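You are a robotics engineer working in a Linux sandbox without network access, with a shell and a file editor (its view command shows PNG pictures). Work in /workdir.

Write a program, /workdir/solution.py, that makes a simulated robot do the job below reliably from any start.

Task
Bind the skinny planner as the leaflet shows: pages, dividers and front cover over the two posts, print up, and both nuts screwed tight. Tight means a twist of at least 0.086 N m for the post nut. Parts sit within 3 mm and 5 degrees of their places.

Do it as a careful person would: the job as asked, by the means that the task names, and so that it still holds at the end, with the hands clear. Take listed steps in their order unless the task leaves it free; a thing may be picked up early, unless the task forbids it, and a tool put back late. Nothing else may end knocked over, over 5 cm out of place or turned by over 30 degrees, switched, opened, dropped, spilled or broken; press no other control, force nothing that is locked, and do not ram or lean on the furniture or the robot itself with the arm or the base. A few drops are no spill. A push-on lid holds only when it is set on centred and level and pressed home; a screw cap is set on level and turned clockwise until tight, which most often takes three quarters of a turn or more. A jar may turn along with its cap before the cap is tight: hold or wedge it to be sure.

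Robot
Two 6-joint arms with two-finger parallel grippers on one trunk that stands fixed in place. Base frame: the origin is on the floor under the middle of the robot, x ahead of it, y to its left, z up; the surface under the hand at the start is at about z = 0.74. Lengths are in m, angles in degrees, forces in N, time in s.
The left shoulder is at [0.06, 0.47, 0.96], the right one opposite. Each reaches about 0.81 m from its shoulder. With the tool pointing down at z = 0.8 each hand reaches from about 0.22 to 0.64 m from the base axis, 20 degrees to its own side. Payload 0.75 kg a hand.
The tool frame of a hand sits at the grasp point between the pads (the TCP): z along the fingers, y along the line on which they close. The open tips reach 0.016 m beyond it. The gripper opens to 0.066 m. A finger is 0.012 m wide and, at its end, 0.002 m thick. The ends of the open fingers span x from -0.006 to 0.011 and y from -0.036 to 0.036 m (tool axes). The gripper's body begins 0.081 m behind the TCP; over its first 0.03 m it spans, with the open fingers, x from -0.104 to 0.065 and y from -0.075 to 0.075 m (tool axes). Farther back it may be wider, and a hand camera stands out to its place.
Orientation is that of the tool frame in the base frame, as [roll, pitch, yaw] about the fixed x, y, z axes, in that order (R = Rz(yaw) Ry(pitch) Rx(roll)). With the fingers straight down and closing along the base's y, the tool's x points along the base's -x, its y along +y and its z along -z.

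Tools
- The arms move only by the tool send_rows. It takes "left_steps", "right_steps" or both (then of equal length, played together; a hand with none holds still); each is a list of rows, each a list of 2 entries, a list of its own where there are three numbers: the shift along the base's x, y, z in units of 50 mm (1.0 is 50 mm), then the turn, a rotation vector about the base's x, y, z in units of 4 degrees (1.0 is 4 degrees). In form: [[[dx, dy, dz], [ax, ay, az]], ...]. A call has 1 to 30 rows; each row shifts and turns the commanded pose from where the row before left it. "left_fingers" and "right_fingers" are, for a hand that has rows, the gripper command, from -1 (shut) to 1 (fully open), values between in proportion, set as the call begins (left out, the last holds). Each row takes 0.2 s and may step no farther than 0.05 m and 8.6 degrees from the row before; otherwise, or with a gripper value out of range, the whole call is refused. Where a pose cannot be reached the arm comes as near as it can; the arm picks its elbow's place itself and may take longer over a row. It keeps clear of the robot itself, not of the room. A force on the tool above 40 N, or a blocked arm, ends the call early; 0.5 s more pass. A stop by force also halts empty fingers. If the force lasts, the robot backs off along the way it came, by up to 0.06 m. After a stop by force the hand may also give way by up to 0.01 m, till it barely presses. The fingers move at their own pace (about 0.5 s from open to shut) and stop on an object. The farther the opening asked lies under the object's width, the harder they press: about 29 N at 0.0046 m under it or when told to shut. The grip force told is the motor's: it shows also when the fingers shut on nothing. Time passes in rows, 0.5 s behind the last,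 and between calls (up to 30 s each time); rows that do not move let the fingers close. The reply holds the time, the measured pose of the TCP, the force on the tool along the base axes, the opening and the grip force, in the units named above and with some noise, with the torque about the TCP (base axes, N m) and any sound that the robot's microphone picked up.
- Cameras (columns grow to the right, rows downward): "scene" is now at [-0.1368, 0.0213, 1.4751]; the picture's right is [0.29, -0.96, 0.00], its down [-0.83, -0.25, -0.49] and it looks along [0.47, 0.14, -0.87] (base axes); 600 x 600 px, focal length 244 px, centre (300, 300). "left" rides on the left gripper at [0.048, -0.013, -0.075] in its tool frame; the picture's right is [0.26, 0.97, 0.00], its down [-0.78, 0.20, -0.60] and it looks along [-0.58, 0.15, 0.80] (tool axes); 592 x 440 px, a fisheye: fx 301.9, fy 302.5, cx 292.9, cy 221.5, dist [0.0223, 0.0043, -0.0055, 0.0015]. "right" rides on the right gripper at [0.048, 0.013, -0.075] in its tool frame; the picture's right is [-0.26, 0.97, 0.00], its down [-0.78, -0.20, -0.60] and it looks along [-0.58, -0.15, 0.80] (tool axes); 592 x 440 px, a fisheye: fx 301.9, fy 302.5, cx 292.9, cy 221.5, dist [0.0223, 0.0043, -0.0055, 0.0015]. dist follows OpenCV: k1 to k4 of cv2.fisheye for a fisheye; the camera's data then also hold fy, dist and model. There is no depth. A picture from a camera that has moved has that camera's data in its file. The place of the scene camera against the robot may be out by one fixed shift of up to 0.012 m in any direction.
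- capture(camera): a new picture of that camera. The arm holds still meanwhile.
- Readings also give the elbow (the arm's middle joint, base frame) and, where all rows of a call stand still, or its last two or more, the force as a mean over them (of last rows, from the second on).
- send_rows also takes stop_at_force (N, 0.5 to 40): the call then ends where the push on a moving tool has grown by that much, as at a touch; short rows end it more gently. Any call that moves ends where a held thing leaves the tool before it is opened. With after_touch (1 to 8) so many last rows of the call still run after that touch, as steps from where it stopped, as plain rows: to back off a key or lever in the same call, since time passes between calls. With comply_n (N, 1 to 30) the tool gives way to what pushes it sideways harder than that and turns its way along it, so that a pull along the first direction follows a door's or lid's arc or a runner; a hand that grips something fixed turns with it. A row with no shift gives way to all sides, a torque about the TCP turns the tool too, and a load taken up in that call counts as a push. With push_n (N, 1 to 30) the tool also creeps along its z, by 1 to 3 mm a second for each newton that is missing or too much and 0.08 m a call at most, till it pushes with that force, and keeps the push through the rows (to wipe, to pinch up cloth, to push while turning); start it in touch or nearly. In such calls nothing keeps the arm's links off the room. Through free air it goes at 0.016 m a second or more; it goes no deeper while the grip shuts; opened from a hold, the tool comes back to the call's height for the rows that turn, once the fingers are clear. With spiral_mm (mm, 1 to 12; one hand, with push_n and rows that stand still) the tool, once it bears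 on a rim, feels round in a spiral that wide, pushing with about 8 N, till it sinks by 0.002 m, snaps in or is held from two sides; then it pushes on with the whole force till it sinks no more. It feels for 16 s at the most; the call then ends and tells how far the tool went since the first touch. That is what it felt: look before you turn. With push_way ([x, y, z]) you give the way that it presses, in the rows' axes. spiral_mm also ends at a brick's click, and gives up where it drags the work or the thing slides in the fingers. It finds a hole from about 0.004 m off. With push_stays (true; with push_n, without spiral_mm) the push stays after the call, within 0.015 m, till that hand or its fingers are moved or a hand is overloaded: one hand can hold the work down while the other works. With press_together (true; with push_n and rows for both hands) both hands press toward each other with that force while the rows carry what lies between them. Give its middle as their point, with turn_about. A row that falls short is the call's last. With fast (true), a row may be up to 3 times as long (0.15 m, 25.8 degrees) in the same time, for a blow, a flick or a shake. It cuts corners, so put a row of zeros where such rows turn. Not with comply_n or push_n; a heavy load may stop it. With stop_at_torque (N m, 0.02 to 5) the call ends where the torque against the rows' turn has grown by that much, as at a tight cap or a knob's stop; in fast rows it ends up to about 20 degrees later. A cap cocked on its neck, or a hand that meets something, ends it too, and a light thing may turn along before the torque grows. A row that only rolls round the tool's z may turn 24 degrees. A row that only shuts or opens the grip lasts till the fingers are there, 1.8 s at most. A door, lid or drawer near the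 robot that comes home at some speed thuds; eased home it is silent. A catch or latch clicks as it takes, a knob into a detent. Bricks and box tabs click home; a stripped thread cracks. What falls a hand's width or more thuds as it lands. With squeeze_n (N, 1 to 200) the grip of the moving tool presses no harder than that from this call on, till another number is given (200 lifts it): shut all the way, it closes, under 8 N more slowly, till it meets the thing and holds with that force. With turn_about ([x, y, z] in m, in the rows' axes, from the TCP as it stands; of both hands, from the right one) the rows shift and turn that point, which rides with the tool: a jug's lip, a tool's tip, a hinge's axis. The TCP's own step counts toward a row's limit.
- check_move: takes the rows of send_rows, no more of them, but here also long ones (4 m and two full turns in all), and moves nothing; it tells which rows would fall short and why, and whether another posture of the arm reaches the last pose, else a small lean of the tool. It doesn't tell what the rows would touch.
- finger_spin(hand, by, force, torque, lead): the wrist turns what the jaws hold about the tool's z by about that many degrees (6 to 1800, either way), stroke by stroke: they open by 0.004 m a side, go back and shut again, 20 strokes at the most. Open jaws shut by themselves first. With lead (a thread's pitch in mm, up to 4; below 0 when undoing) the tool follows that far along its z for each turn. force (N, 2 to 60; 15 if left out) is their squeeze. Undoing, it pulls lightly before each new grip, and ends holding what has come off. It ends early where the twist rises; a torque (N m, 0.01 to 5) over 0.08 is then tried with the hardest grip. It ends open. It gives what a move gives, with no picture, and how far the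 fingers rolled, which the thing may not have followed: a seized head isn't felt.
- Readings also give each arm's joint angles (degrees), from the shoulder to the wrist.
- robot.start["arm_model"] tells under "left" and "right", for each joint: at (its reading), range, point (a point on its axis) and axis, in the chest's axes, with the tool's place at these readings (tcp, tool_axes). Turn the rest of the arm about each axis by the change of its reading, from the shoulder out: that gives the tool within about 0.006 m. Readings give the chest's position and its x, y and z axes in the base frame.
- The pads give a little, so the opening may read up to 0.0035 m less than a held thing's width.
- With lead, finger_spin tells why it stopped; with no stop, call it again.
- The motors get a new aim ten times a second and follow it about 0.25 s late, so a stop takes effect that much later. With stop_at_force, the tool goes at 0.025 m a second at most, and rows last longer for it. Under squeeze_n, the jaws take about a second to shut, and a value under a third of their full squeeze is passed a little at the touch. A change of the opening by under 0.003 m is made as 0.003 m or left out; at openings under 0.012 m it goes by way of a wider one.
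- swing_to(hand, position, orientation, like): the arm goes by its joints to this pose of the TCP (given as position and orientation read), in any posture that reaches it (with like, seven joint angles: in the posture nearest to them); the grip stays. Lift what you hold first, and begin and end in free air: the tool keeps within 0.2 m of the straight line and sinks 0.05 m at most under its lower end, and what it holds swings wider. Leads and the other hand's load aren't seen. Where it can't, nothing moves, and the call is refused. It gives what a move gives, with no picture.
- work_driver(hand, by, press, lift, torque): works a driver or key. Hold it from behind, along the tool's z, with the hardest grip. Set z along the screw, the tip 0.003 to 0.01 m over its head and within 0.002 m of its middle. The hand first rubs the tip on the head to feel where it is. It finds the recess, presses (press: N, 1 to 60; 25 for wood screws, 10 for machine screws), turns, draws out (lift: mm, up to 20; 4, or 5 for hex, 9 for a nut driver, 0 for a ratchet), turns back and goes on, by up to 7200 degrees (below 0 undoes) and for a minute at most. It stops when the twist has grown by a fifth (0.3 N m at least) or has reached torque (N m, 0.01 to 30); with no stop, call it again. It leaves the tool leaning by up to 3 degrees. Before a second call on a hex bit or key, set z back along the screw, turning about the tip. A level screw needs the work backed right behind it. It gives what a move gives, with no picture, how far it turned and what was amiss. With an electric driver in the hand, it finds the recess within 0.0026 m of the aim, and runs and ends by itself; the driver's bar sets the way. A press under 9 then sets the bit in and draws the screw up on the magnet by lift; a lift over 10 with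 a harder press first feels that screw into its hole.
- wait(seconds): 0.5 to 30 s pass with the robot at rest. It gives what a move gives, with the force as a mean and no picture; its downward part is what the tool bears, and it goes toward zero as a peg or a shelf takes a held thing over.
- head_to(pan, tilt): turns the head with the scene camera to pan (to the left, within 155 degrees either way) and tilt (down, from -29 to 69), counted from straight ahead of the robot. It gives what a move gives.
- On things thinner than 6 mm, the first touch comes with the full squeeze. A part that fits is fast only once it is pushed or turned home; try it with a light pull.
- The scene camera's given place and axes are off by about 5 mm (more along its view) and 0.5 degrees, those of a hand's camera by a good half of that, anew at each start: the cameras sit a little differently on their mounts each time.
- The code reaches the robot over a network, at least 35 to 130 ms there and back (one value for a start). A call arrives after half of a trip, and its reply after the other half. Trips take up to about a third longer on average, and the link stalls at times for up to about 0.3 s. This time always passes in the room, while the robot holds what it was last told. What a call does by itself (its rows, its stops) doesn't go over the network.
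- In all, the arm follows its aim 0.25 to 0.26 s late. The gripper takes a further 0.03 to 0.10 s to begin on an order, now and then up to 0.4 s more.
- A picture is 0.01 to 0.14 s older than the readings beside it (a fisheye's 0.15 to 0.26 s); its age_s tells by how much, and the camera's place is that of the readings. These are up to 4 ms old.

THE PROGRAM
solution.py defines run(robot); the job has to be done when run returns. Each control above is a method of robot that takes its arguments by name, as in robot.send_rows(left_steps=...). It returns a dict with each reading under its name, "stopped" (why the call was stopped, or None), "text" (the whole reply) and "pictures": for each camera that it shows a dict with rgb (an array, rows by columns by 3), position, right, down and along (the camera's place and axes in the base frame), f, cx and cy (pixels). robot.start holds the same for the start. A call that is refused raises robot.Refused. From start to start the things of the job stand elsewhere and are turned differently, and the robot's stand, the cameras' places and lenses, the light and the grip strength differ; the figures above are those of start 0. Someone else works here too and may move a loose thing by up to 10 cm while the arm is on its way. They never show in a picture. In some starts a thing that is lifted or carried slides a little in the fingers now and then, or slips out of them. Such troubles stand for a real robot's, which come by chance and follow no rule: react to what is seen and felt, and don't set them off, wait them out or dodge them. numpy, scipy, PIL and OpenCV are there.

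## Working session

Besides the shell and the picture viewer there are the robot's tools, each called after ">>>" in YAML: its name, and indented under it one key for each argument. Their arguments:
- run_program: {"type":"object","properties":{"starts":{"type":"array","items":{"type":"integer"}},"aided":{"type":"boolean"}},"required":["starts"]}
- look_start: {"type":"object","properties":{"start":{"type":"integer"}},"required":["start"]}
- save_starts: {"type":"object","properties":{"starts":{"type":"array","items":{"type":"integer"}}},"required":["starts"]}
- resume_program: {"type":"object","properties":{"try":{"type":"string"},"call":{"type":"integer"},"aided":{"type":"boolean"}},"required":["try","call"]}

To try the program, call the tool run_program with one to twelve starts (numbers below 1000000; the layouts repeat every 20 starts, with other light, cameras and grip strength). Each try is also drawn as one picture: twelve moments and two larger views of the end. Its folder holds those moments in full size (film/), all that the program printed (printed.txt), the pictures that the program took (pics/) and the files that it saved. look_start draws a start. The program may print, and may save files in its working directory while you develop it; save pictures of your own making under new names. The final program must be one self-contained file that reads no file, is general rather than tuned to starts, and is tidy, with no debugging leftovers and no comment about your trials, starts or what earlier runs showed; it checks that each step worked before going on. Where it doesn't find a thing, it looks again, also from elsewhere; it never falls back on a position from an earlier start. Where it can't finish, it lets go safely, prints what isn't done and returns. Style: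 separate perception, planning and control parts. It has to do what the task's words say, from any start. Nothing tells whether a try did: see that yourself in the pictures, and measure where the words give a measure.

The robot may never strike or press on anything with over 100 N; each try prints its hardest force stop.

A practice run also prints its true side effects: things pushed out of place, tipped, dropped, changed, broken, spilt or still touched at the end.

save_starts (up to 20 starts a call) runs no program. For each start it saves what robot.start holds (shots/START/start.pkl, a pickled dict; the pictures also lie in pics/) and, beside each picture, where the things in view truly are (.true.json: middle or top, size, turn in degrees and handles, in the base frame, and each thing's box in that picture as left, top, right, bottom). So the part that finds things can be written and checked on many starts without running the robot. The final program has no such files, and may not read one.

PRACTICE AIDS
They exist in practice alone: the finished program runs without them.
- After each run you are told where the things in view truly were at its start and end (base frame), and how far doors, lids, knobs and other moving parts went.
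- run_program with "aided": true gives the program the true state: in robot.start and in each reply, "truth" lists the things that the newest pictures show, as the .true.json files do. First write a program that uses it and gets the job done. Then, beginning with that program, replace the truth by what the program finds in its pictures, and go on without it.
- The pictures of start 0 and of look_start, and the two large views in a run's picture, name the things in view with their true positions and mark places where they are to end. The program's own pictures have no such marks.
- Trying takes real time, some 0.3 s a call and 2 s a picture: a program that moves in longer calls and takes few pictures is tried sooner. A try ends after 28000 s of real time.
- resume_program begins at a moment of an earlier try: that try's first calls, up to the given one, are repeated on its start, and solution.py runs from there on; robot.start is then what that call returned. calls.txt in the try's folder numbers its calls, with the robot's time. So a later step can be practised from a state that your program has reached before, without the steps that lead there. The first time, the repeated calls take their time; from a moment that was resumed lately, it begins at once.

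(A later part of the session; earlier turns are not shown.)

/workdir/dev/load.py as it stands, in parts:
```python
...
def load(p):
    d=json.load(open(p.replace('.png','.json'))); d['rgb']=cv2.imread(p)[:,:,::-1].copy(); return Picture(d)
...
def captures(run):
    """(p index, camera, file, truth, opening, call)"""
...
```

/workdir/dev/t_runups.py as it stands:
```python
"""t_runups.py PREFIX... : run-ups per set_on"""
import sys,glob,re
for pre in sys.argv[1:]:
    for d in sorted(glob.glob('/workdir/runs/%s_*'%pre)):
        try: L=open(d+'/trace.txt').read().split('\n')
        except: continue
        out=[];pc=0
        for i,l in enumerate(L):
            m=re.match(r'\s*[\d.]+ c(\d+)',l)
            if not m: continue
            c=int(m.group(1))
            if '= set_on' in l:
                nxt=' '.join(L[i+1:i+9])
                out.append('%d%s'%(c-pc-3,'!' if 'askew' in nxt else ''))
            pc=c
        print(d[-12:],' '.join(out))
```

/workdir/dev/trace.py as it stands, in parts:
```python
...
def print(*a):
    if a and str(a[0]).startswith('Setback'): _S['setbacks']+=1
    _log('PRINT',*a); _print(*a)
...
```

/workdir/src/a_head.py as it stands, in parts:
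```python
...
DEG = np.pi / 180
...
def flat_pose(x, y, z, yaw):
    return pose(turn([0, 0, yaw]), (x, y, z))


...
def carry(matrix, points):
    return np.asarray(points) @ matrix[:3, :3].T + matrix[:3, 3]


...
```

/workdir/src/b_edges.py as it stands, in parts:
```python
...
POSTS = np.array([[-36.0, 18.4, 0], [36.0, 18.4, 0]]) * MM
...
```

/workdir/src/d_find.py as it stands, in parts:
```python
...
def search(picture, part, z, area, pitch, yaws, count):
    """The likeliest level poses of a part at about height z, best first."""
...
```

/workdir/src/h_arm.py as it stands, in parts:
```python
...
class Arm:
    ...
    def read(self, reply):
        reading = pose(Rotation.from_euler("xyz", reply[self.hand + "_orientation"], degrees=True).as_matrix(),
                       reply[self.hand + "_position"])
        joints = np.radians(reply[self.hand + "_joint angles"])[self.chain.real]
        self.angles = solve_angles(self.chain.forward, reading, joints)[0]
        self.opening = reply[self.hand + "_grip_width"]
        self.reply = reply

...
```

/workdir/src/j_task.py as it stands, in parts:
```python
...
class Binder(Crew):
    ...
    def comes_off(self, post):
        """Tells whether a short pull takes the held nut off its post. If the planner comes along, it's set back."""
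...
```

```bash
cd /workdir; cp -r src old/src_032; grep -n "set_nut\|set_on\|comes_off\|wiggle\|PRINT\|sight_held nut\|pick nut\|sight_posts" runs/032_start653/trace.txt | awk -F: '$1>0' | sed -n '/fit_nut\|pick nut/,$p' | cut -d: -f2- | cut -c1-200 | grep -v "> comes_off" | head -110
```

```text
 550.1 c334  p81    = pick nut leg 0.3 left hold<1.5 0.0 0.0|0.0 0.0 0.0> <324.0 376.0 756.0|0.0 0.0 -30.0>-><392.4 175.1 785.0|0.0 0.0 92.7> last -> None toolT<329.3 372.6 819.8|-0.0 -0.2 -30.0> w13.
 550.1 c334  p81    > set_nut 0
 555.6 c337  p83      = sight_held nut <398.0 188.3 805.0|0.8 -0.8 92.4> -> fit 0.82 <398.2 187.7 804.8|0.8 -0.8 92.4>  
 555.6 c337  p83      = sight_posts <405.0 137.2 775.0|0.0 0.0 -44.0> -> fit 0.92 <405.2 136.3 775.0|-0.0 -0.0 -44.0>  
 564.2 c341  p83      = set_on left T<391.9 176.7 791.5|-0.0 0.0 92.6> -> None err [-0.9  0.4 -2.1  0.   0.1  0. ] 
1131.7 c722  p148   = pick nut leg 2.8 right hold<1.5 0.0 0.0|0.0 0.0 0.0> <301.1 -121.9 756.0|0.0 0.0 60.0>-><305.0 -30.0 756.0|0.0 0.0 60.0> relay -> None toolT<299.4 -117.4 818.1|-0.2 0.1 60.1> w13
1133.7 c725  p150   = sight_held nut <303.5 -31.9 804.9|0.3 0.5 59.9> -> fit 1.00 <303.8 -31.1 804.8|0.3 0.5 59.9>  
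1168.9 c744  p152   = pick nut leg 0.2 left hold<1.5 0.0 0.0|0.0 0.0 0.0> <293.9 -25.4 756.0|0.0 0.0 -60.0>-><414.5 108.4 785.0|0.0 0.0 88.6> last -> None toolT<293.9 -29.2 817.5|-0.4 0.5 -59.7> w13.6
1168.9 c744  p152   > set_nut 1
1174.8 c747  p154     = sight_held nut <402.8 144.9 820.2|1.0 1.2 88.5> -> fit 0.91 <402.8 145.7 818.3|1.0 1.2 88.5>  
1174.8 c747  p154     = sight_posts <383.0 132.9 775.0|0.0 0.0 -65.3> -> fit 0.64 <382.7 132.9 775.0|-0.0 -0.0 -65.3>  
1186.5 c752  p154     = set_on left T<414.5 108.5 793.0|-0.0 0.0 88.5> -> None err [-0.5  0.6  0.2 -0.1  0.2  0. ] 
1189.3 c753  p154     = wiggle left -> None z793.4 
1191.2 c756  p156     = comes_off  -> True toolT<414.6 106.5 810.7|0.3 -0.1 88.8> w13.6 F[1.1, -0.4, -5.2] gripT<0.6 -0.1 10.0|-0.0 0.0 0.0> 
1194.3 c759  p158     = sight_held nut <405.5 143.4 832.3|-0.3 -0.1 88.4> -> fit 0.97 <405.5 143.4 832.3|-0.3 -0.1 88.4>  
1194.3 c759  p158     = sight_posts <382.9 132.9 775.0|0.0 0.0 -65.3> -> fit 0.64 <382.8 132.1 775.0|0.0 -0.0 -65.3>  
1205.9 c764  p158     = set_on left T<414.6 107.7 793.0|-0.0 -0.0 88.5> -> None err [-1.1 -0.2  0.3 -0.3  0.2  0.2] 
1208.7 c765  p158     = wiggle left -> None z793.4 
1210.7 c768  p160     = comes_off  -> True toolT<414.4 104.9 810.9|0.1 0.4 88.8> w13.6 F[2.3, -2.6, -5.8] gripT<0.6 -0.0 10.0|-0.0 -0.0 0.0> 
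1213.6 c771  p162     = sight_held nut <404.3 143.6 817.9|-0.2 0.1 88.2> -> fit 1.00 <404.2 143.7 817.9|-0.2 0.1 88.2>  
1213.6 c771  p162     = sight_posts <382.7 133.0 775.0|0.0 0.0 -65.3> -> fit 0.60 <382.4 132.2 775.0|-0.0 0.0 -65.3>  
1225.2 c776  p162     = set_on left T<413.7 107.7 793.0|-0.0 -0.0 88.4> -> None err [-1.2 -0.2  0.6 -0.1  0.1  0. ] 
1228.0 c777  p162     = wiggle left -> None z793.5 
1230.0 c780  p164     = comes_off  -> True toolT<412.6 104.8 810.1|0.5 -0.0 88.5> w13.6 F[-0.3, -0.6, -5.9] gripT<0.5 -0.1 10.0|-0.0 -0.0 0.0> 
1233.1 c783  p166     = sight_held nut <405.0 143.9 832.8|-0.2 -0.0 88.3> -> fit 1.00 <405.0 144.0 832.8|-0.2 -0.0 88.3>  
1233.1 c783  p166     = sight_posts <382.6 132.8 775.0|0.0 0.0 -65.3> -> fit 0.76 <382.5 132.1 775.0|0.0 -0.0 -65.3>  
1247.7 c789  p166     = set_on left T<414.6 106.9 793.1|-0.0 -0.0 88.4> -> None err [-0.3 -0.1  0.2 -0.2 -0.1  0.2] 
1250.4 c790  p166     = wiggle left -> None z793.2 
1252.4 c793  p168     = comes_off  -> True toolT<415.0 103.7 810.2|-0.0 0.4 88.9> w13.6 F[0.4, -0.1, -5.6] gripT<0.4 -0.1 10.1|-0.0 -0.0 0.0> 
1255.5 c796  p170     = sight_held nut <404.7 144.8 817.4|-0.3 0.0 88.0> -> fit 1.00 <404.7 145.0 817.3|-0.3 0.0 88.0>  
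1255.5 c796  p170     = sight_posts <382.6 133.0 775.0|0.0 0.0 -65.3> -> fit 0.72 <382.4 132.4 775.0|0.0 -0.0 -65.3>  
1275.7 c804  p170     = set_on left T<414.6 108.2 793.1|-0.0 -0.0 88.5> -> None err [-0.5  0.   0.3 -0.2  0.   0.1] 
1278.5 c805  p170     = wiggle left -> None z793.3 
1280.5 c808  p172     = comes_off  -> True toolT<414.5 105.1 811.3|0.2 0.3 88.8> w13.6 F[4.5, -4.0, -4.7] gripT<0.3 -0.1 10.1|-0.0 -0.0 0.0> 
1283.5 c811  p174     = sight_held nut <404.7 144.5 832.1|-0.3 0.2 88.4> -> fit 1.00 <404.6 144.6 832.0|-0.3 0.2 88.4>  
1283.5 c811  p174     = sight_posts <382.5 132.7 775.0|0.0 0.0 -65.3> -> fit 0.80 <382.3 132.7 775.0|-0.0 -0.0 -65.3>  
1292.4 c815  p174     = set_on left T<413.6 108.0 793.2|-0.0 0.0 88.4> -> None err [-1.1 -0.3  0.2 -0.2  0.2  0. ] 
1295.2 c816  p174     = wiggle left -> None z793.2 
1297.2 c819  p176     = comes_off  -> True toolT<412.1 105.1 809.9|0.1 0.2 88.5> w13.6 F[1.3, -0.5, -5.5] gripT<0.2 -0.2 10.2|-0.0 0.0 0.0> 
1300.2 c821  p177     = sight_held nut <405.1 143.8 817.5|-0.4 0.1 87.9> -> fit 0.97 <405.1 144.0 817.4|-0.4 0.1 87.9>  
1300.2 c821  p177     = sight_posts <382.1 133.6 775.0|0.0 0.0 -65.3> -> fit 0.80 <382.0 132.5 775.0|-0.0 0.0 -65.3>  
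1309.0 c825  p177     = set_on left T<414.2 106.9 793.3|-0.0 0.0 88.4> -> None err [-0.6 -0.3 -0.1  0.1 -0.1  0. ] 
1311.7 c826  p177     = wiggle left -> None z792.8 
1313.7 c829  p179     = comes_off  -> True toolT<413.8 103.8 809.4|0.1 -0.1 88.4> w13.6 F[-0.1, -0.2, -6.1] gripT<-0.0 -0.2 10.3|-0.0 0.0 0.0> 
1313.7 c829  p179   ! set_nut Setback the nut didn't go onto its post
1313.7 c829  p179 PRINT Setback: the nut didn't go onto its post.
1370.2 c867  p192   = pick nut leg 0.2 left hold<1.5 0.0 0.0|0.0 0.0 0.0> <291.1 -22.1 756.0|0.0 0.0 -60.0>-><413.9 108.5 785.0|0.0 0.0 88.5> last -> None toolT<291.3 -26.1 816.5|-0.2 0.3 -59.9> w13.6
1370.2 c867  p192   > set_nut 1
1376.0 c869  p193     = sight_held nut <402.6 143.4 822.4|1.4 1.1 88.6> -> fit 0.97 <402.5 143.9 820.4|1.4 1.1 88.6>  
1376.0 c869  p193     = sight_posts <381.1 134.4 775.0|0.0 0.0 -65.3> -> fit 0.72 <381.1 133.6 775.0|0.0 -0.0 -65.3>  
1387.5 c874  p193     = set_on left T<413.0 109.9 792.6|-0.0 0.0 88.4> -> None err [-0.6 -0.1  0.9 -0.3  0.2  0. ] 
1390.3 c875  p193     = wiggle left -> None z793.5 
1392.3 c878  p195     = comes_off  -> True toolT<413.1 107.0 812.0|0.5 0.0 88.7> w13.6 F[3.6, -3.8, -5.2] gripT<1.2 -0.1 9.6|-0.0 0.0 -0.0> 
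1395.2 c881  p197     = sight_held nut <404.1 143.8 833.8|-0.3 0.1 88.3> -> fit 0.97 <404.0 144.0 833.8|-0.3 0.1 88.3>  
1395.2 c881  p197     = sight_posts <381.1 134.2 775.0|0.0 0.0 -65.2> -> fit 0.60 <381.0 133.5 775.0|0.0 -0.0 -65.2>  
1409.6 c887  p197     = set_on left T<412.9 109.6 792.7|-0.0 0.0 88.4> -> None err [-0.7 -0.5  0.8 -0.3  0.2  0.1] 
1412.6 c888  p197     = wiggle left -> None z793.4 
1414.6 c891  p199     = comes_off  -> True toolT<412.9 106.7 811.2|0.1 0.3 88.7> w13.6 F[0.5, -0.4, -4.7] gripT<1.1 -0.1 9.7|-0.0 0.0 -0.0> 
1417.5 c893  p200     = sight_held nut <403.7 144.3 818.5|-0.4 0.2 88.2> -> fit 1.00 <403.7 144.4 818.4|-0.4 0.2 88.2>  
1417.5 c893  p200     = sight_posts <381.1 134.3 775.0|0.0 0.0 -65.2> -> fit 0.72 <381.0 133.3 775.0|-0.0 0.0 -65.2>  
1434.6 c900  p200     = set_on left T<412.3 109.4 792.7|-0.0 0.0 88.3> -> None err [-1.   0.4  0.7 -0.   0.1  0. ] 
1437.4 c901  p200     = wiggle left -> None z793.5 
1439.4 c904  p202     = comes_off  -> True toolT<412.6 106.0 811.0|0.2 0.2 88.6> w13.6 F[0.5, -0.5, -5.6] gripT<1.0 -0.1 9.7|-0.0 0.0 -0.0> 
1442.3 c907  p204     = sight_held nut <404.6 144.2 833.6|-0.4 0.2 88.3> -> fit 0.97 <404.6 144.3 833.5|-0.4 0.2 88.3>  
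1442.3 c907  p204     = sight_posts <381.2 134.2 775.0|0.0 0.0 -65.2> -> fit 0.56 <380.7 133.9 775.0|-0.0 -0.0 -65.2>  
1451.1 c911  p204     = set_on left T<412.9 109.3 792.8|-0.0 0.0 88.4> -> None err [-0.6 -0.5  0.7 -0.2  0.2  0.2] 
1453.9 c912  p204     = wiggle left -> None z793.5 
1455.9 c915  p206     = comes_off  -> True toolT<413.6 105.8 811.4|-0.1 0.5 88.8> w13.6 F[1.6, -1.8, -5.4] gripT<0.9 -0.1 9.8|-0.0 0.0 -0.0> 
1458.7 c918  p208     = sight_held nut <404.8 144.0 818.8|-0.4 0.2 88.2> -> fit 1.00 <404.8 144.1 818.7|-0.4 0.2 88.2>  
1458.7 c918  p208     = sight_posts <381.2 134.3 775.0|0.0 0.0 -65.2> -> fit 0.76 <381.3 133.6 775.0|-0.0 -0.0 -65.2>  
1481.5 c927  p208     = set_on left T<413.5 109.8 792.9|-0.0 0.0 88.5> -> None err [-0.7 -0.8  0.6 -0.2 -0.2  0.2] 
1484.2 c928  p208     = wiggle left -> None z793.6 
1486.2 c931  p210     = comes_off  -> True toolT<413.4 106.3 811.1|-0.0 0.3 88.6> w13.6 F[0.4, -0.4, -6.2] gripT<0.7 -0.1 9.9|-0.0 0.0 -0.0> 
1489.1 c934  p212     = sight_held nut <404.4 144.6 832.8|-0.5 0.2 88.2> -> fit 1.00 <404.3 144.6 832.7|-0.5 0.2 88.2>  
1489.1 c934  p212     = sight_posts <381.1 134.2 775.0|0.0 0.0 -65.3> -> fit 0.72 <381.0 133.7 775.0|0.0 -0.0 -65.3>  
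1503.5 c940  p212     = set_on left T<412.4 109.4 792.9|-0.0 0.0 88.4> -> None err [ 0.9 -0.4  2.5 -0.2 -0.2  0.2] 
1506.3 c941  p212     = wiggle left -> None z795.0 
1508.3 c944  p214     = comes_off  -> True toolT<413.9 104.3 812.4|-0.2 0.8 88.7> w13.6 F[-1.0, -0.6, -5.8] gripT<0.7 -0.1 9.9|-0.0 0.0 -0.0> 
1511.2 c947  p216     = sight_held nut <403.5 144.1 818.4|-0.2 0.3 88.4> -> fit 0.94 <403.3 145.4 814.7|-0.2 0.3 88.4>  
1511.2 c947  p216     = sight_posts <379.2 136.8 775.0|0.0 0.0 -65.3> -> fit 0.68 <379.1 135.9 775.0|-0.0 -0.0 -65.3>  
1522.9 c952  p216     = set_on left T<411.4 109.8 796.7|-0.0 0.0 88.4> -> None err [-1.3 -0.4 -1.7 -0.2  0.1  0.1] 
1525.7 c953  p216     = wiggle left -> None z794.8 
1527.7 c955  p217     = comes_off  -> True toolT<410.9 106.1 812.9|0.1 0.3 88.5> w13.6 F[-0.4, -0.1, -5.2] gripT<-0.5 -0.3 13.7|-0.0 0.0 -0.0> 
1527.7 c955  p217   ! set_nut Setback the nut didn't go onto its post
1527.7 c955  p217 PRINT Setback: the nut didn't go onto its post.
1589.0 c994  p229   = pick nut leg 0.2 left hold<1.5 0.0 0.0|0.0 0.0 0.0> <289.3 -17.1 756.0|0.0 0.0 -60.0>-><410.9 111.8 785.0|0.0 0.0 88.5> last -> None toolT<289.6 -21.2 818.4|-0.2 0.0 -59.8> w13.6
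1589.0 c994  p229   > set_nut 1
1594.8 c997  p231     = sight_held nut <401.8 147.6 821.0|1.6 1.0 88.7> -> fit 0.94 <401.7 148.2 819.1|1.6 1.0 88.7>  
1594.8 c997  p231     = sight_posts <378.8 137.3 775.0|0.0 0.0 -65.3> -> fit 0.56 <378.8 136.3 775.0|-0.0 -0.0 -65.3>  
1612.0 c1004 p231     = set_on left T<410.6 111.5 792.3|-0.0 0.0 88.4> -> None err [-0.7 -0.3  0.3 -0.1  0.1  0. ] 
1614.8 c1005 p231     = wiggle left -> None z792.8 
1616.8 c1008 p233     = comes_off  -> True toolT<410.3 109.3 810.0|0.3 -0.1 88.8> w13.6 F[0.6, -1.9, -6.2] gripT<0.2 -0.1 9.3|-0.0 0.0 0.0> 
1619.7 c1011 p235     = sight_held nut <401.5 149.2 833.3|-0.4 0.0 88.5> -> fit 1.00 <401.5 149.3 833.3|-0.4 0.0 88.5>  
1619.7 c1011 p235     = sight_posts <378.8 137.2 775.0|0.0 0.0 -65.3> -> fit 0.64 <378.7 136.4 775.0|-0.0 -0.0 -65.3>  
1631.4 c1016 p235     = set_on left T<410.6 111.4 792.3|-0.0 -0.0 88.4> -> None err [-0.4 -0.2  0.4 -0.2  0.   0.2] 
1634.2 c1017 p235     = wiggle left -> None z792.7 
1636.2 c1019 p236     = comes_off  -> True toolT<410.4 108.8 809.6|0.3 0.1 88.8> w13.6 F[-0.2, -0.8, -5.8] gripT<0.1 -0.1 9.3|-0.0 -0.0 0.0> 
1639.0 c1022 p238     = sight_held nut <400.9 148.0 818.4|-0.4 0.1 88.0> -> fit 1.00 <400.9 148.0 818.4|-0.4 0.1 88.0>  
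1639.0 c1022 p238     = sight_posts <379.0 137.1 775.0|0.0 0.0 -65.3> -> fit 0.64 <378.8 136.3 775.0|0.0 -0.0 -65.3>  
1647.9 c1026 p238     = set_on left T<410.1 111.4 792.3|-0.0 -0.0 88.4> -> None err [-0.1 -0.2  0.4 -0.1  0.2 -0. ] 
1650.7 c1027 p238     = wiggle left -> None z792.7 
1652.7 c1031 p241     = comes_off  -> True toolT<411.1 108.2 811.3|0.3 0.2 88.5> w13.6 F[2.2, -2.6, -5.5] gripT<0.0 -0.1 9.3|-0.0 -0.0 0.0> 
1655.7 c1034 p243     = sight_held nut <401.4 148.3 833.4|-0.3 0.1 88.4> -> fit 1.00 <401.4 148.4 833.4|-0.3 0.1 88.4>  
1655.7 c1034 p243     = sight_posts <378.9 137.1 775.0|0.0 0.0 -65.3> -> fit 0.80 <378.8 137.2 775.0|0.0 -0.0 -65.3>  
1670.0 c1040 p243     = set_on left T<411.0 111.7 792.3|-0.0 -0.0 88.5> -> None err [-0.2 -0.3  0.3 -0.1  0.1  0.1] 
1672.8 c1041 p243     = wiggle left -> None z792.8 
1674.8 c1044 p245     = comes_off  -> True toolT<411.1 107.8 810.8|0.2 0.2 88.8> w13.6 F[0.7, 0.0, -6.2] gripT<0.0 -0.1 9.3|-0.0 -0.0 0.0> 
1677.7 c1046 p246     = sight_held nut <401.3 148.6 819.1|-0.5 0.2 88.3> -> fit 0.97 <401.3 148.6 819.2|-0.5 0.2 88.3>  
1677.7 c1046 p246     = sight_posts <378.9 137.5 775.0|0.0 0.0 -65.3> -> fit 0.76 <378.8 136.6 775.0|-0.0 -0.0 -65.3>  
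1689.2 c1051 p246     = set_on left T<411.0 112.1 792.2|-0.0 -0.0 88.5> -> None err [ 1.6 -1.2  4.6 -0.5 -0.3  0.1] 
```

```bash
cd /workdir; awk '$1>1100 && $1<1200' runs/032_start653/trace.txt | grep -v "spot_tray" | cut -c1-250; echo ...; awk '$1>1940 && $1<2200' runs/032_start653/trace.txt | grep "TRUE\|set_on\|wiggle\|pick\|PRINT\|turn_nut\|sight_posts\|look_with" | cut -c1-200 | tail -48
```

```text
1105.7 c710  p146   = choose_leg nut <301.2 -122.1 756.0|0.0 0.0 0.0> <414.5 108.4 785.0|0.0 0.0 88.6> [] False -> leg 2.8 right hold<1.5 0.0 0.0|0.0 0.0 0.0> <301.2 -122.1 756.0|0.0 0.0 60.0>-><305.0 -30.0 756.0|0.0 0.0 60.0> relay  (5s cpu)
1109.2 c713  p148   = sight_nuts <301.2 -122.1 756.0|0.0 0.0 60.0> 0.11 -> [<300.0 -123.0 759.8|0.0 0.0 60.0>]  
1128.3 c720  p148   = descend right T<301.8 -120.6 764.0|0.0 0.0 60.0> T<301.8 -120.6 778.0|0.0 0.0 60.0> -> None err [-1.   0.3 -0.8] 
1131.7 c722  p148   = pick nut leg 2.8 right hold<1.5 0.0 0.0|0.0 0.0 0.0> <301.1 -121.9 756.0|0.0 0.0 60.0>-><305.0 -30.0 756.0|0.0 0.0 60.0> relay -> None toolT<299.4 -117.4 818.1|-0.2 0.1 60.1> w13.6 F[-1.4, -1.0, -5.5] gripT<1.3 0.0 7.2|0.0 0.0 0
1133.7 c724  p149   TRUE postnut(292,-22,800|184,t1) covetray(385,-109,749|3,t0)
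1133.7 c725  p150   = sight_held nut <303.5 -31.9 804.9|0.3 0.5 59.9> -> fit 1.00 <303.8 -31.1 804.8|0.3 0.5 59.9>  
1133.7 c725  p150   = look_with_load  -> . toolT<304.2 -30.7 812.1|0.3 0.5 59.9> w13.6 F[-5.2, -12.0, 1.6] gripT<0.5 -0.1 7.2|0.0 0.0 0.0> 
1133.7 c725  p150   > put_down <305.0 -30.0 756.0|0.0 0.0 60.0>
1142.0 c730  p150     = lower_and_let_go <305.0 -30.0 756.0|0.0 0.0 60.0> 0.001 -> None toolT<305.2 -28.5 817.6|0.2 -0.0 59.9> w65.8 F[1.4, 1.0, -4.8] 
1146.1 c732  p150   = choose_leg nut <305.0 -30.0 756.0|0.0 0.0 60.0> <414.5 108.4 785.0|0.0 0.0 88.6> [<301.1 -121.9 756.0|0.0 0.0 60.0>] False -> leg 0.2 left hold<1.5 0.0 0.0|0.0 0.0 0.0> <305.0 -30.0 756.0|0.0 0.0 -60.0>-><414.5 108.4 785.0|0.0 0
1150.7 c734  p151   TRUE postnut(292,-22,751|184,t0)
1150.7 c734  p151   = sight_nuts <305.0 -30.0 756.0|0.0 0.0 -60.0> 0.11 -> [<294.9 -26.4 752.4|0.0 0.0 -60.0>, <427.7 84.3 753.2|0.1 90.0 27.2>]  
1150.7 c735  p151   = choose_leg nut <294.5 -25.5 756.0|0.0 0.0 -60.0> <414.5 108.4 785.0|0.0 0.0 88.6> [<301.1 -121.9 756.0|0.0 0.0 60.0>] True -> leg 0.2 left hold<1.5 0.0 0.0|0.0 0.0 0.0> <294.5 -25.5 756.0|0.0 0.0 -60.0>-><414.5 108.4 785.0|0.0 0
1153.2 c737  p152   = sight_nuts <294.5 -25.5 756.0|0.0 0.0 -60.0> 0.11 -> [<294.7 -26.1 753.0|0.0 0.0 -60.0>]  
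1165.6 c742  p152   = descend left T<294.7 -26.7 764.0|0.0 0.0 -60.0> T<294.7 -26.7 778.0|0.0 0.0 -60.0> -> None err [-0.1 -0.   0.2] 
1168.9 c744  p152   = pick nut leg 0.2 left hold<1.5 0.0 0.0|0.0 0.0 0.0> <293.9 -25.4 756.0|0.0 0.0 -60.0>-><414.5 108.4 785.0|0.0 0.0 88.6> last -> None toolT<293.9 -29.2 817.5|-0.4 0.5 -59.7> w13.6 F[0.0, -1.5, -5.2] gripT<1.5 0.0 8.2|0.0 0.0 0.0>
1168.9 c744  p152   > set_nut 1
1174.8 c746  p153     TRUE postnut(398,151,815|-27,t2)
1174.8 c747  p154     TRUE postnut(381,179,772|164,t0) postnut(398,151,815|-27,t2)
1174.8 c747  p154     = sight_held nut <402.8 144.9 820.2|1.0 1.2 88.5> -> fit 0.91 <402.8 145.7 818.3|1.0 1.2 88.5>  
1174.8 c747  p154     = look_with_load  -> . toolT<403.0 146.6 828.3|1.0 1.2 88.5> w13.6 F[9.1, -8.7, -4.0] gripT<0.6 -0.1 10.0|-0.0 0.0 0.0> 
1174.8 c747  p154     = sight_stack front cover <382.8 133.4 767.0|0.0 0.0 -65.2> -> fit 0.96 <383.1 133.1 766.4|0.1 -0.2 -65.3>  
1174.8 c747  p154     = sight_posts <383.0 132.9 775.0|0.0 0.0 -65.3> -> fit 0.64 <382.7 132.9 775.0|-0.0 -0.0 -65.3>  
1186.5 c752  p154     = set_on left T<414.5 108.5 793.0|-0.0 0.0 88.5> -> None err [-0.5  0.6  0.2 -0.1  0.2  0. ] 
1189.3 c753  p154     = wiggle left -> None z793.4 
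1189.3 c753  p154     > comes_off 1
1191.2 c755  p155       TRUE postnut(381,179,772|164,t0) postnut(411,111,797|-27,t1)
1191.2 c756  p156       TRUE postnut(381,179,772|164,t0) postnut(411,111,797|-27,t1)
1191.2 c756  p156       = sight_round_post front cover <383.0 132.9 767.0|0.0 0.0 -65.3> -> fit 0.95 <382.8 133.2 766.5|0.0 0.1 -65.3>  
1191.2 c756  p156       = sight_round_post front cover <384.1 132.2 784.4|-0.1 0.3 -65.7> -> fit 0.33 <389.8 131.6 784.4|-0.1 0.2 -65.3>  
1191.2 c756  p156     = comes_off  -> True toolT<414.6 106.5 810.7|0.3 -0.1 88.8> w13.6 F[1.1, -0.4, -5.2] gripT<0.6 -0.1 10.0|-0.0 0.0 0.0> 
1194.3 c758  p157     TRUE postnut(401,148,829|-27,t0)
1194.3 c759  p158     = sight_held nut <405.5 143.4 832.3|-0.3 -0.1 88.4> -> fit 0.97 <405.5 143.4 832.3|-0.3 -0.1 88.4>  
1194.3 c759  p158     = look_with_load  -> . toolT<405.5 144.0 842.3|-0.3 -0.1 88.4> w13.6 F[8.4, -9.1, -3.1] gripT<0.6 -0.0 10.0|-0.0 -0.0 0.0> 
1194.3 c759  p158     = sight_stack front cover <383.0 132.9 767.0|0.0 0.0 -65.3> -> fit 0.98 <382.9 133.0 766.5|0.1 -0.1 -65.3>  
1194.3 c759  p158     = sight_posts <382.9 132.9 775.0|0.0 0.0 -65.3> -> fit 0.64 <382.8 132.1 775.0|0.0 -0.0 -65.3>  
...
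2023.5 c1248 p306     TRUE postnut(374,188,772|164,t0) postnut(391,156,815|14,t2)
2023.5 c1248 p306     = look_with_load  -> . toolT<396.3 152.3 829.0|2.1 0.9 88.8> w13.6 F[3.9, -4.6, -3.5] gripT<2.3 -0.1 8.6|0.0 0.0 0.0> 
2023.5 c1248 p306     = sight_posts <375.9 141.3 775.0|0.0 0.0 -65.1> -> fit 0.88 <375.7 141.1 775.0|0.0 -0.0 -65.1>  
2043.7 c1256 p306     = set_on left T<407.7 118.5 791.6|0.0 0.0 88.6> -> None err [-0.3 -0.7  1.7 -0.2  0.   0.2] 
2046.5 c1257 p306     = wiggle left -> None z793.3 
2048.4 c1259 p307       TRUE backcove(372,148,757|-64,t0) tealtab(373,143,749|-64,t0) montpage(371,148,761|-64,t0) postnut(373,189,772|164,t0) postnut(405,118,797|14,t1)
2048.4 c1260 p308       TRUE postnut(373,189,772|164,t0) postnut(405,118,797|14,t1)
2051.4 c1262 p309     TRUE postnut(393,157,829|14,t2)
2051.4 c1263 p310     = look_with_load  -> . toolT<397.0 152.9 842.6|-0.2 -0.2 88.5> w13.6 F[8.2, -7.3, -3.7] gripT<2.1 -0.0 9.0|0.0 0.0 0.0> 
2051.4 c1263 p310     = sight_posts <374.8 142.2 775.0|0.0 0.0 -65.0> -> fit 0.80 <374.6 142.0 775.0|0.0 -0.0 -65.0>  
2060.3 c1267 p310     = set_on left T<406.5 119.2 792.0|0.0 0.0 88.5> -> None err [-0.4 -0.4  1.2 -0.3 -0.1  0.2] 
2063.1 c1268 p310     = wiggle left -> None z793.2 
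2065.1 c1270 p311       TRUE strifron(370,149,765|-64,t0) postnut(372,189,772|164,t0) postnut(404,118,799|14,t1)
2065.1 c1271 p312       TRUE postnut(372,189,772|164,t0) postnut(404,118,799|14,t1)
2068.0 c1273 p313     TRUE postnut(372,189,772|164,t0) postnut(392,158,815|13,t1)
2068.0 c1274 p314     TRUE postnut(372,189,772|164,t0) postnut(392,158,815|13,t1)
2068.0 c1274 p314     = look_with_load  -> . toolT<396.4 153.5 828.7|-0.5 0.1 88.3> w13.6 F[8.3, -9.0, -3.9] gripT<1.8 -0.1 9.3|0.0 0.0 0.0> 
2068.0 c1274 p314     = sight_posts <374.5 142.9 775.0|0.0 0.0 -65.0> -> fit 0.72 <374.3 141.9 775.0|-0.0 0.0 -65.0>  
2076.8 c1278 p314     = set_on left T<405.7 119.0 792.3|0.0 0.0 88.5> -> None err [ 0.2 -0.7  0.9 -0.3 -0.1  0.2] 
2079.6 c1279 p314     = wiggle left -> None z792.9 
2081.6 c1281 p315       TRUE postnut(372,189,772|164,t0) postnut(404,119,797|14,t1)
2084.3 c1283 p316     TRUE postnut(393,160,830|13,t2)
2084.3 c1284 p317     = look_with_load  -> . toolT<397.0 155.6 843.3|-0.4 -0.1 88.4> w13.6 F[8.2, -8.2, -3.5] gripT<1.6 -0.1 9.5|0.0 0.0 0.0> 
2084.3 c1284 p317     = sight_posts <374.3 143.0 775.0|0.0 0.0 -65.0> -> fit 0.84 <374.3 142.2 775.0|0.0 -0.0 -65.0>  
2096.0 c1289 p317     = set_on left T<406.6 118.4 792.5|0.0 0.0 88.5> -> None err [-0.1 -0.4  1.8 -0.3 -0.2  0.2] 
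2098.8 c1290 p317     = wiggle left -> None z793.5 
2100.8 c1292 p318       TRUE backcove(370,151,757|-64,t0) notepage(369,150,745|-64,t0) weekpage(369,151,753|-64,t0) orantab(372,145,757|-64,t0) montpage(369,150,761|-64,t0) postnut(371,191,772|164,t0)
2103.4 c1294 p319     TRUE postnut(371,191,772|164,t0) postnut(392,158,814|13,t6)
2103.4 c1295 p320     TRUE postnut(371,191,772|164,t0) postnut(392,158,814|13,t6)
2103.4 c1295 p320     = look_with_load  -> . toolT<396.5 153.6 827.9|-0.3 0.0 88.5> w13.6 F[8.1, -7.6, -3.5] gripT<0.8 -0.3 11.4|0.0 0.0 -0.0> 
2103.4 c1295 p320     = sight_posts <373.5 144.6 775.0|0.0 0.0 -64.9> -> fit 0.68 <373.5 144.1 775.0|-0.0 -0.0 -64.9>  
2112.3 c1299 p320     = set_on left T<406.1 120.6 794.4|0.0 0.0 88.7> -> None err [-1.1  0.3 -0.8 -0.1  0.1 -0.1] 
2115.1 c1300 p320     = wiggle left -> None z790.4 
2125.8 c1306 p320   = turn_nut 269/270 t0.060 p10 free left 1890 z790.3 w13.6 F[4.1 -6.7 8.8] T0.08 -> z789.7 w13.6 F[-1.8 0.2 9.0] T0.12
2138.0 c1310 p321     TRUE backcove(362,147,757|-58,t0) notepage(361,147,745|-58,t0) tealtab(364,142,749|-58,t0) weekpage(361,147,753|-58,t0) orantab(365,142,757|-58,t0) montpage(361,147,761|-58,t0) s
2138.0 c1311 p322     TRUE postnut(359,187,772|171,t0) postnut(397,126,776|104,t0)
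2144.0 c1313 p323     TRUE postnut(359,187,772|171,t0) postnut(397,126,776|104,t0)
2150.6 c1318 p324     TRUE backcove(362,147,757|-58,t0) postnut(359,187,772|171,t0) postnut(397,126,776|104,t0)
2150.6 c1319 p325     TRUE backcove(362,147,757|-58,t0) postnut(359,187,772|171,t0) postnut(397,126,776|104,t0)
2150.6 c1320 p326     TRUE backcove(362,147,757|-58,t0) postnut(359,187,772|171,t0) postnut(397,126,776|104,t0)
2157.2 c1324 p327     TRUE backcove(362,147,757|-58,t0) postnut(359,187,772|171,t0) postnut(397,126,776|104,t0)
2157.2 c1325 p328     TRUE backcove(362,147,757|-58,t0) postnut(359,187,772|171,t0) postnut(397,126,776|104,t0)
2170.5 c1333 p328     = turn_nut 333/334 t0.060 p12 free left 1549 z787.2 w13.6 F[-1.5 1.0 10.0] T0.08 -> z785.8 w13.6 F[-3.5 1.7 6.7] T0.08
2179.0 c1338 p329     TRUE backcove(371,142,757|-56,t0) notepage(370,143,745|-55,t0) tealtab(373,138,749|-56,t0) weekpage(370,143,753|-56,t0) orantab(374,137,757|-56,t0) montpage(370,142,761|-56,t0) s
2179.0 c1339 p330     TRUE backcove(371,142,757|-56,t0) postnut(366,183,772|173,t0) postnut(407,123,775|133,t0)
2190.8 c1345 p330     = turn_nut 333/334 t0.060 p12 free left 1213 z786.1 w13.6 F[-0.2 -0.1 9.7] T0.08 -> z784.5 w13.6 F[-3.9 4.4 8.5] T0.12
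2199.4 c1350 p331     TRUE backcove(370,143,757|-56,t0) postnut(365,183,772|173,t0) postnut(405,124,774|164,t0)
2199.4 c1351 p332     TRUE backcove(370,143,757|-56,t0) postnut(365,183,772|173,t0) postnut(405,124,774|164,t0)
```

```bash
cd /workdir; cat > dev/t_653.py <<'EOF'
exec(open('/workdir/dev/load.py').read())
import re
run=sys.argv[1]
C=captures(run); L=open('runs/%s/trace.txt'%run).read().split('\n')
print([t for t in C[154][3] if t['name'] in('back cover','post nut')][:2])
goal=None
for l in L:
    m=re.search(r'set_on \w+ T<([-\d.]+) ([-\d.]+) ([-\d.]+).*err \[\s*([-\d.]+)\s+([-\d.]+)\s+([-\d.]+)',l)
    if m: goal=np.array(list(map(float,m.groups())))
    m=re.search(r'p(\d+).*= comes_off.*toolT<([-\d.]+) ([-\d.]+) ([-\d.]+)',l)
    if m:
        T=C[int(m.group(1))-1][3]; tool=np.array(list(map(float,m.groups()[1:])))
        nut=max([t for t in T if t['name']=='post nut'],key=lambda t:t['centre'][2]); B=[t for t in T if t['name']=='back cover']
        if not B: continue
        P=flat_pose(*B[0]['centre'],(B[0]['yaw']+90)*DEG); posts=carry(P,POSTS)*1e3
        n=np.array(nut['centre'])*1e3+goal[:3]-tool
        d=min((n-p for p in posts),key=lambda d:np.hypot(*d[:2]))
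        print(m.group(1),'nut at goal - post',d[:2],'nut centre z at goal %.1f'%n[2],'err',goal[3:],'tilt',nut['tilt'])
EOF
python dev/t_653.py 032_start653; python dev/mont.py 032_start653 2 1 83 154 156 320
```

```text
[{'name': 'back cover', 'centre': [0.38, 0.138, 0.757], 'size': [0.056, 0.117, 0.035], 'yaw': -155.0, 'tilt': 0, 'foot_top_z': [0.74, 0.775]}, {'name': 'post nut', 'centre': [0.381, 0.179, 0.772], 'size': [0.015, 0.015, 0.01], 'yaw': 74.0, 'tilt': 0, 'foot_top_z': [0.767, 0.777]}]
156 nut at goal - post [-0.99 -0.15] nut centre z at goal 779.3 err [-0.5  0.6  0.2] tilt 1
160 nut at goal - post [ 0.31 -1.35] nut centre z at goal 780.1 err [-1.1 -0.2  0.3] tilt 0
164 nut at goal - post [-0.79 -1.25] nut centre z at goal 779.9 err [-1.2 -0.2  0.6] tilt 1
168 nut at goal - post [-0.29 -1.95] nut centre z at goal 779.9 err [-0.3 -0.1  0.2] tilt 2
172 nut at goal - post [ 0.21 -0.05] nut centre z at goal 779.8 err [-0.5  0.   0.3] tilt 2
176 nut at goal - post [-1.39 -1.25] nut centre z at goal 779.3 err [-1.1 -0.3  0.2] tilt 4
179 nut at goal - post [ 0.51 -3.05] nut centre z at goal 779.9 err [-0.6 -0.3 -0.1] tilt 6
195 nut at goal - post [-0.99 -1.25] nut centre z at goal 778.6 err [-0.6 -0.1  0.9] tilt 1
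199 nut at goal - post [-0.89 -1.25] nut centre z at goal 779.5 err [-0.7 -0.5  0.8] tilt 0
202 nut at goal - post [-1.19 -0.75] nut centre z at goal 778.7 err [-1.   0.4  0.7] tilt 1
206 nut at goal - post [-0.59 -1.65] nut centre z at goal 779.4 err [-0.6 -0.5  0.7] tilt 1
210 nut at goal - post [ 0.21 -0.65] nut centre z at goal 778.8 err [-0.7 -0.8  0.6] tilt 1
214 nut at goal - post [ 0.61 -4.05] nut centre z at goal 777.5 err [ 0.9 -0.4  2.5] tilt 5
217 nut at goal - post [-0.39 -3.45] nut centre z at goal 780.8 err [-1.3 -0.4 -1.7] tilt 6
233 nut at goal - post [-0.59 -1.95] nut centre z at goal 779.3 err [-0.7 -0.3  0.3] tilt 0
236 nut at goal - post [-0.69 -1.55] nut centre z at goal 779.7 err [-0.4 -0.2  0.4] tilt 0
241 nut at goal - post [-1.89 -1.95] nut centre z at goal 779.0 err [-0.1 -0.2  0.4] tilt 0
245 nut at goal - post [-0.99 -1.25] nut centre z at goal 779.5 err [-0.2 -0.3  0.3] tilt 0
250 nut at goal - post [0.51 0.15] nut centre z at goal 775.7 err [ 1.6 -1.2  4.6] tilt 10
253 nut at goal - post [ 0.51 -4.65] nut centre z at goal 781.5 err [-1.8  0.6 -1.8] tilt 11
256 nut at goal - post [ 0.38 -5.21] nut centre z at goal 781.7 err [-1.5  0.1 -2. ] tilt 10
270 nut at goal - post [-1.62 -0.11] nut centre z at goal 777.5 err [ 0.1 -0.6  1.9] tilt 0
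273 nut at goal - post [-1.82 -0.81] nut centre z at goal 778.8 err [-0.4 -0.4  1.5] tilt 0
276 nut at goal - post [-2.42 -0.81] nut centre z at goal 778.3 err [-0.3 -0.3  1.1] tilt 1
280 nut at goal - post [ 0.08 -2.71] nut centre z at goal 778.8 err [-0.7 -0.5  1. ] tilt 2
284 nut at goal - post [-1.02 -0.81] nut centre z at goal 778.6 err [-0.9  0.2  0.7] tilt 2
288 nut at goal - post [-0.89 -0.35] nut centre z at goal 778.9 err [-0.6 -0.3  0.6] tilt 2
291 nut at goal - post [-0.29 -1.35] nut centre z at goal 779.4 err [-0.2 -0.7  0.6] tilt 2
308 nut at goal - post [-0.12 -0.81] nut centre z at goal 777.8 err [-0.3 -0.7  1.7] tilt 1
312 nut at goal - post [-0.52 -1.31] nut centre z at goal 778.2 err [-0.4 -0.4  1.2] tilt 1
315 nut at goal - post [-0.92 -1.81] nut centre z at goal 779.0 err [ 0.2 -0.7  0.9] tilt 1
318 nut at goal - post [ 0.98 -3.61] nut centre z at goal 778.4 err [-0.1 -0.4  1.8] tilt 6
```

View /workdir/m.png

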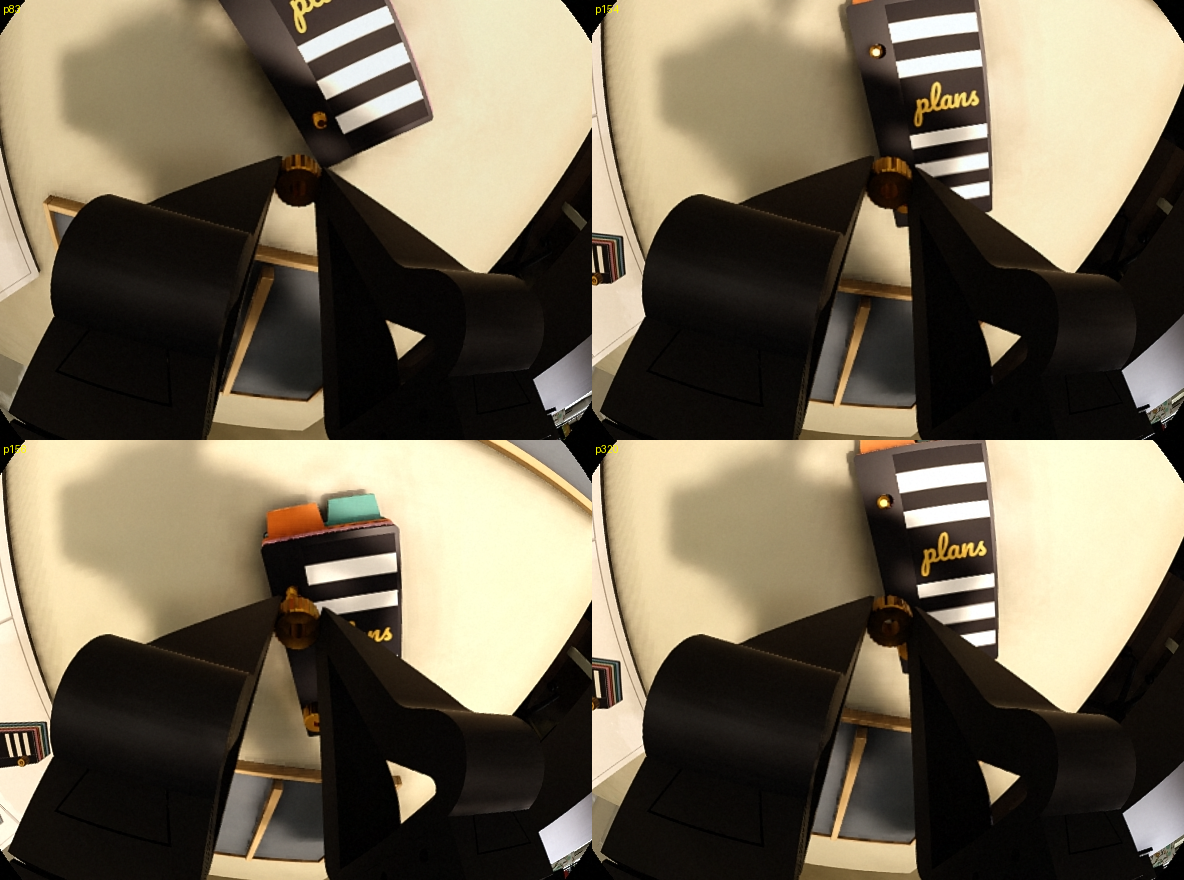

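```bash
cd /workdir; for d in runs/028_* runs/032_*; do echo -n "${d#runs/} "; awk '/> set_nut/{if(n)printf "%d ",n; n=0; s=1} s&&/= set_on/{n++} /= turn_nut/{s=0} END{printf "%d | ",n}' $d/trace.txt; awk '/> thread_sheet/{if(n)printf "%d ",n; n=0; s=1} s&&/= set_on/{n++} /> fit_nut/{s=0} END{print n}' $d/trace.txt; done; python dev/t_runups.py 032; grep -h "= descend" runs/032_*/trace.txt | sed 's/.*err \[//; s/\].*//' | awk '{e=sqrt($1*$1+$2*$2+$3*$3); printf "%.1f ",e}'; echo; grep -B60 "PRINT Setback: the front cover didn't go" runs/032_start660/trace.txt | grep "pick\|look_with_load\|PRINT\|set_on\|descend\|sight_posts" | cut -c1-220
```

```text
028_start600 1 1 | 1 2 2 1 1 1 1
028_start601 1 1 | 1 1 1 1 1 1
028_start602 1 1 | 1 1 1 1 1 1
028_start603 1 1 | 1 1 1 1 1 1
028_start604 1 1 | 2 1 1 1 1 1
028_start605 1 1 | 1 1 1 1 1 1
028_start606 1 1 | 1 1 1 1 1 1
028_start607 1 1 | 1 1 1 1 1 1
028_start608 1 1 | 2 1 1 1 1 2
028_start609 1 1 | 1 1 2 1 1 1
028_start610 1 1 | 1 1 1 1 1 1
028_start611 0 | 1 2 1 1 1 1
032_start652 1 1 | 1 1 1 1 1 1
032_start653 1 7 7 7 7 5 | 1 1 1 1 1 1 1
032_start654 1 1 | 1 1 1 3 1 2 1
032_start655 1 2 | 1 1 2 1 1 1
032_start656 1 1 | 1 1 1 1 1 1
032_start657 2 1 | 1 1 1 2 1 1
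032_start658 1 1 | 1 1 1 1 1 1
032_start659 1 1 | 1 1 1 1 1 1
032_start660 1 1 | 1 1 1 1 1 7 1
032_start661 1 1 | 1 1 1 1 1 1
032_start664 1 1 | 1 1 1 1 1 1
032_start671 1 1 | 1 1 1 1 1 1 1 1
032_start652 6 1 1 1 2 7 7 6
032_start653 4 5 6 5 1 4! 5 1 2 2 2 3 5 1 1 2 3 4 1 6 3 2 4 2 1 3 2 2 1 3 1 4 2 2 5 1 5 1 1 2 1
032_start654 4 4 1 3 1 3! 6 1 3 1 1 2
032_start655 7 10 9 7 9 3 1 9 1 10
032_start656 2 5 2 3 4 3 2 3
032_start657 10 5 5 1 3 7 9 3 2 4
032_start658 9 4 4 3 12 6 5 2
032_start659 7 5 5 6 1 6 3 3
032_start660 6 2 3 1 2 6 5 1 1 1 1 3 7 1 1
032_start661 3 1 3 1 10 1 2 2
032_start664 3 1 8 9 7 8 6 10
032_start671 5 5! 1 9 10 15 3 8 4 2
1.3 1.0 0.5 0.9 0.9 1.0 0.5 1.1 0.3 1.3 0.2 0.8 0.9 0.3 0.6 0.9 1.1 1.1 0.5 1.3 1.5 1.0 0.8 0.7 0.9 1.0 0.8 1.1 0.9 0.9 0.9 0.8 1.1 0.9 1.3 1.0 1.2 0.4 0.9 1.1 0.8 0.7 16.0 1.2 1.1 0.5 1.2 0.7 1.3 0.7 1.2 0.9 0.7 1.8 0.6 1.3 0.8 
 425.9 c268  p75      = set_on left T<344.2 252.4 777.6|-1.1 7.4 -109.5> -> None err [ 0.2  0.1  1.7 -0.   0.   0.3] 
 425.9 c270  p77      = look_with_load  -> . toolT<344.1 252.5 779.6|-1.2 7.3 -109.2> w54.2 F[-2.5, 4.5, 12.8] gripT<-2.8 0.4 1.6|-1.3 7.2 179.8> 
 429.4 c273  p78      = look_with_load  -> . toolT<257.5 259.3 823.5|-0.5 6.7 -109.7> w54.4 F[6.2, -5.4, -3.8] gripT<-2.9 0.4 1.6|-1.2 7.2 179.8> 
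 429.4 c273  p78      = sight_posts <344.8 255.8 775.0|0.0 0.0 70.2> -> fit 1.00 <345.0 255.3 775.0|-0.0 -0.0 70.1>  
 448.4 c281  p78      = set_on left T<343.6 252.7 777.6|-1.2 7.2 -110.1> -> None err [ 0.1 -0.2  0.8 -0.2 -0.1  0.2] 
 448.4 c283  p80      = look_with_load  -> . toolT<343.7 252.0 778.4|-1.0 7.0 -109.9> w54.2 F[-3.0, 2.0, 7.2] gripT<-2.8 0.4 1.6|-1.3 7.1 179.7> 
 452.1 c287  p82      = look_with_load  -> . toolT<255.5 259.4 823.6|-0.5 6.6 -109.9> w54.2 F[6.2, -5.0, -3.5] gripT<-2.8 0.4 1.6|-1.2 7.1 179.8> 
 452.1 c287  p82      = sight_posts <341.8 257.9 775.0|0.0 0.0 69.9> -> fit 1.00 <342.3 257.0 775.0|0.0 -0.0 69.6>  
 460.8 c291  p82      = set_on left T<340.9 254.5 777.6|-1.2 7.1 -110.6> -> None err [-0.2 -0.2  1.8  0.1 -0.2 -0.2] 
 460.8 c293  p84      = look_with_load  -> . toolT<340.3 254.0 779.3|-1.1 7.2 -110.8> w54.2 F[-4.0, 4.3, 12.8] gripT<-2.8 0.4 1.6|-1.4 7.0 179.7> 
 464.5 c298  p87      = look_with_load  -> . toolT<252.4 261.8 823.7|-1.0 6.5 -110.1> w54.2 F[4.7, -5.7, -5.0] gripT<-2.8 0.4 1.4|-1.2 7.0 179.8> 
 464.5 c298  p87      = sight_posts <340.2 258.7 775.0|0.0 0.0 70.0> -> fit 1.00 <340.7 257.8 775.0|0.0 -0.0 69.7>  
 473.5 c302  p87      = set_on left T<339.3 255.3 777.4|-1.2 7.0 -110.4> -> None err [ 0.6 -0.6  1.8 -0.2 -0.1 -0.2] 
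 473.5 c304  p89      = look_with_load  -> . toolT<339.5 254.6 779.3|-1.1 6.7 -110.6> w54.2 F[-3.4, 2.9, 14.0] gripT<-2.8 0.4 1.6|-1.4 7.0 179.7> 
 477.3 c308  p91      = look_with_load  -> . toolT<251.7 263.8 823.1|-0.8 6.5 -110.1> w54.2 F[6.6, -5.2, -3.8] gripT<-2.8 0.4 1.5|-1.3 7.0 179.8> 
 477.3 c308  p91      = sight_posts <341.3 258.5 775.0|0.0 0.0 69.8> -> fit 1.00 <341.9 257.6 775.0|0.0 -0.0 69.5>  
 486.2 c312  p91      = set_on left T<340.5 255.1 777.5|-1.3 7.0 -110.7> -> None err [-0.  -0.1  0.5 -0.   0.1  0.2] 
 486.2 c314  p93      = look_with_load  -> . toolT<340.1 254.9 778.1|-1.5 6.9 -110.6> w54.2 F[-1.8, 3.8, 7.9] gripT<-2.8 0.4 1.5|-1.5 6.9 179.7> 
 489.7 c318  p95      = look_with_load  -> . toolT<252.3 263.2 823.8|-0.8 6.4 -110.6> w54.2 F[6.0, -6.2, -3.6] gripT<-2.8 0.4 1.5|-1.3 7.0 179.8> 
 489.7 c318  p95      = sight_posts <337.2 260.5 775.0|0.0 0.0 69.2> -> fit 1.00 <337.7 259.5 775.0|0.0 -0.0 69.0>  
 498.4 c322  p95      = set_on left T<336.4 257.0 777.5|-1.3 7.0 -111.3> -> None err [ 0.3 -0.8  0.9 -0.4  0.1  0.2] 
 498.4 c324  p97      = look_with_load  -> . toolT<336.2 256.1 778.4|-1.3 6.6 -111.1> w54.2 F[2.0, -0.4, 7.2] gripT<-2.8 0.4 1.5|-1.5 6.8 179.7> 
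 502.2 c328  p99      = look_with_load  -> . toolT<249.1 266.8 823.8|-0.8 6.3 -110.6> w54.2 F[5.8, -6.2, -3.4] gripT<-2.8 0.4 1.5|-1.4 6.9 179.8> 
 502.2 c328  p99      = sight_posts <334.2 262.2 775.0|0.0 0.0 69.9> -> fit 1.00 <334.7 261.1 775.0|0.0 -0.0 69.6>  
 516.1 c334  p99      = set_on left T<333.4 258.7 777.5|-1.4 6.9 -110.6> -> None err [ 0.4 -0.4  0.9  0.3  0.  -0.1] 
 516.1 c336  p101     = look_with_load  -> . toolT<333.5 258.1 778.1|-1.5 7.0 -110.9> w54.2 F[-2.3, 3.3, 10.0] gripT<-2.7 0.4 1.5|-1.6 6.7 179.6> 
 516.1 c336  p101 PRINT Setback: the front cover didn't go onto the posts.
```

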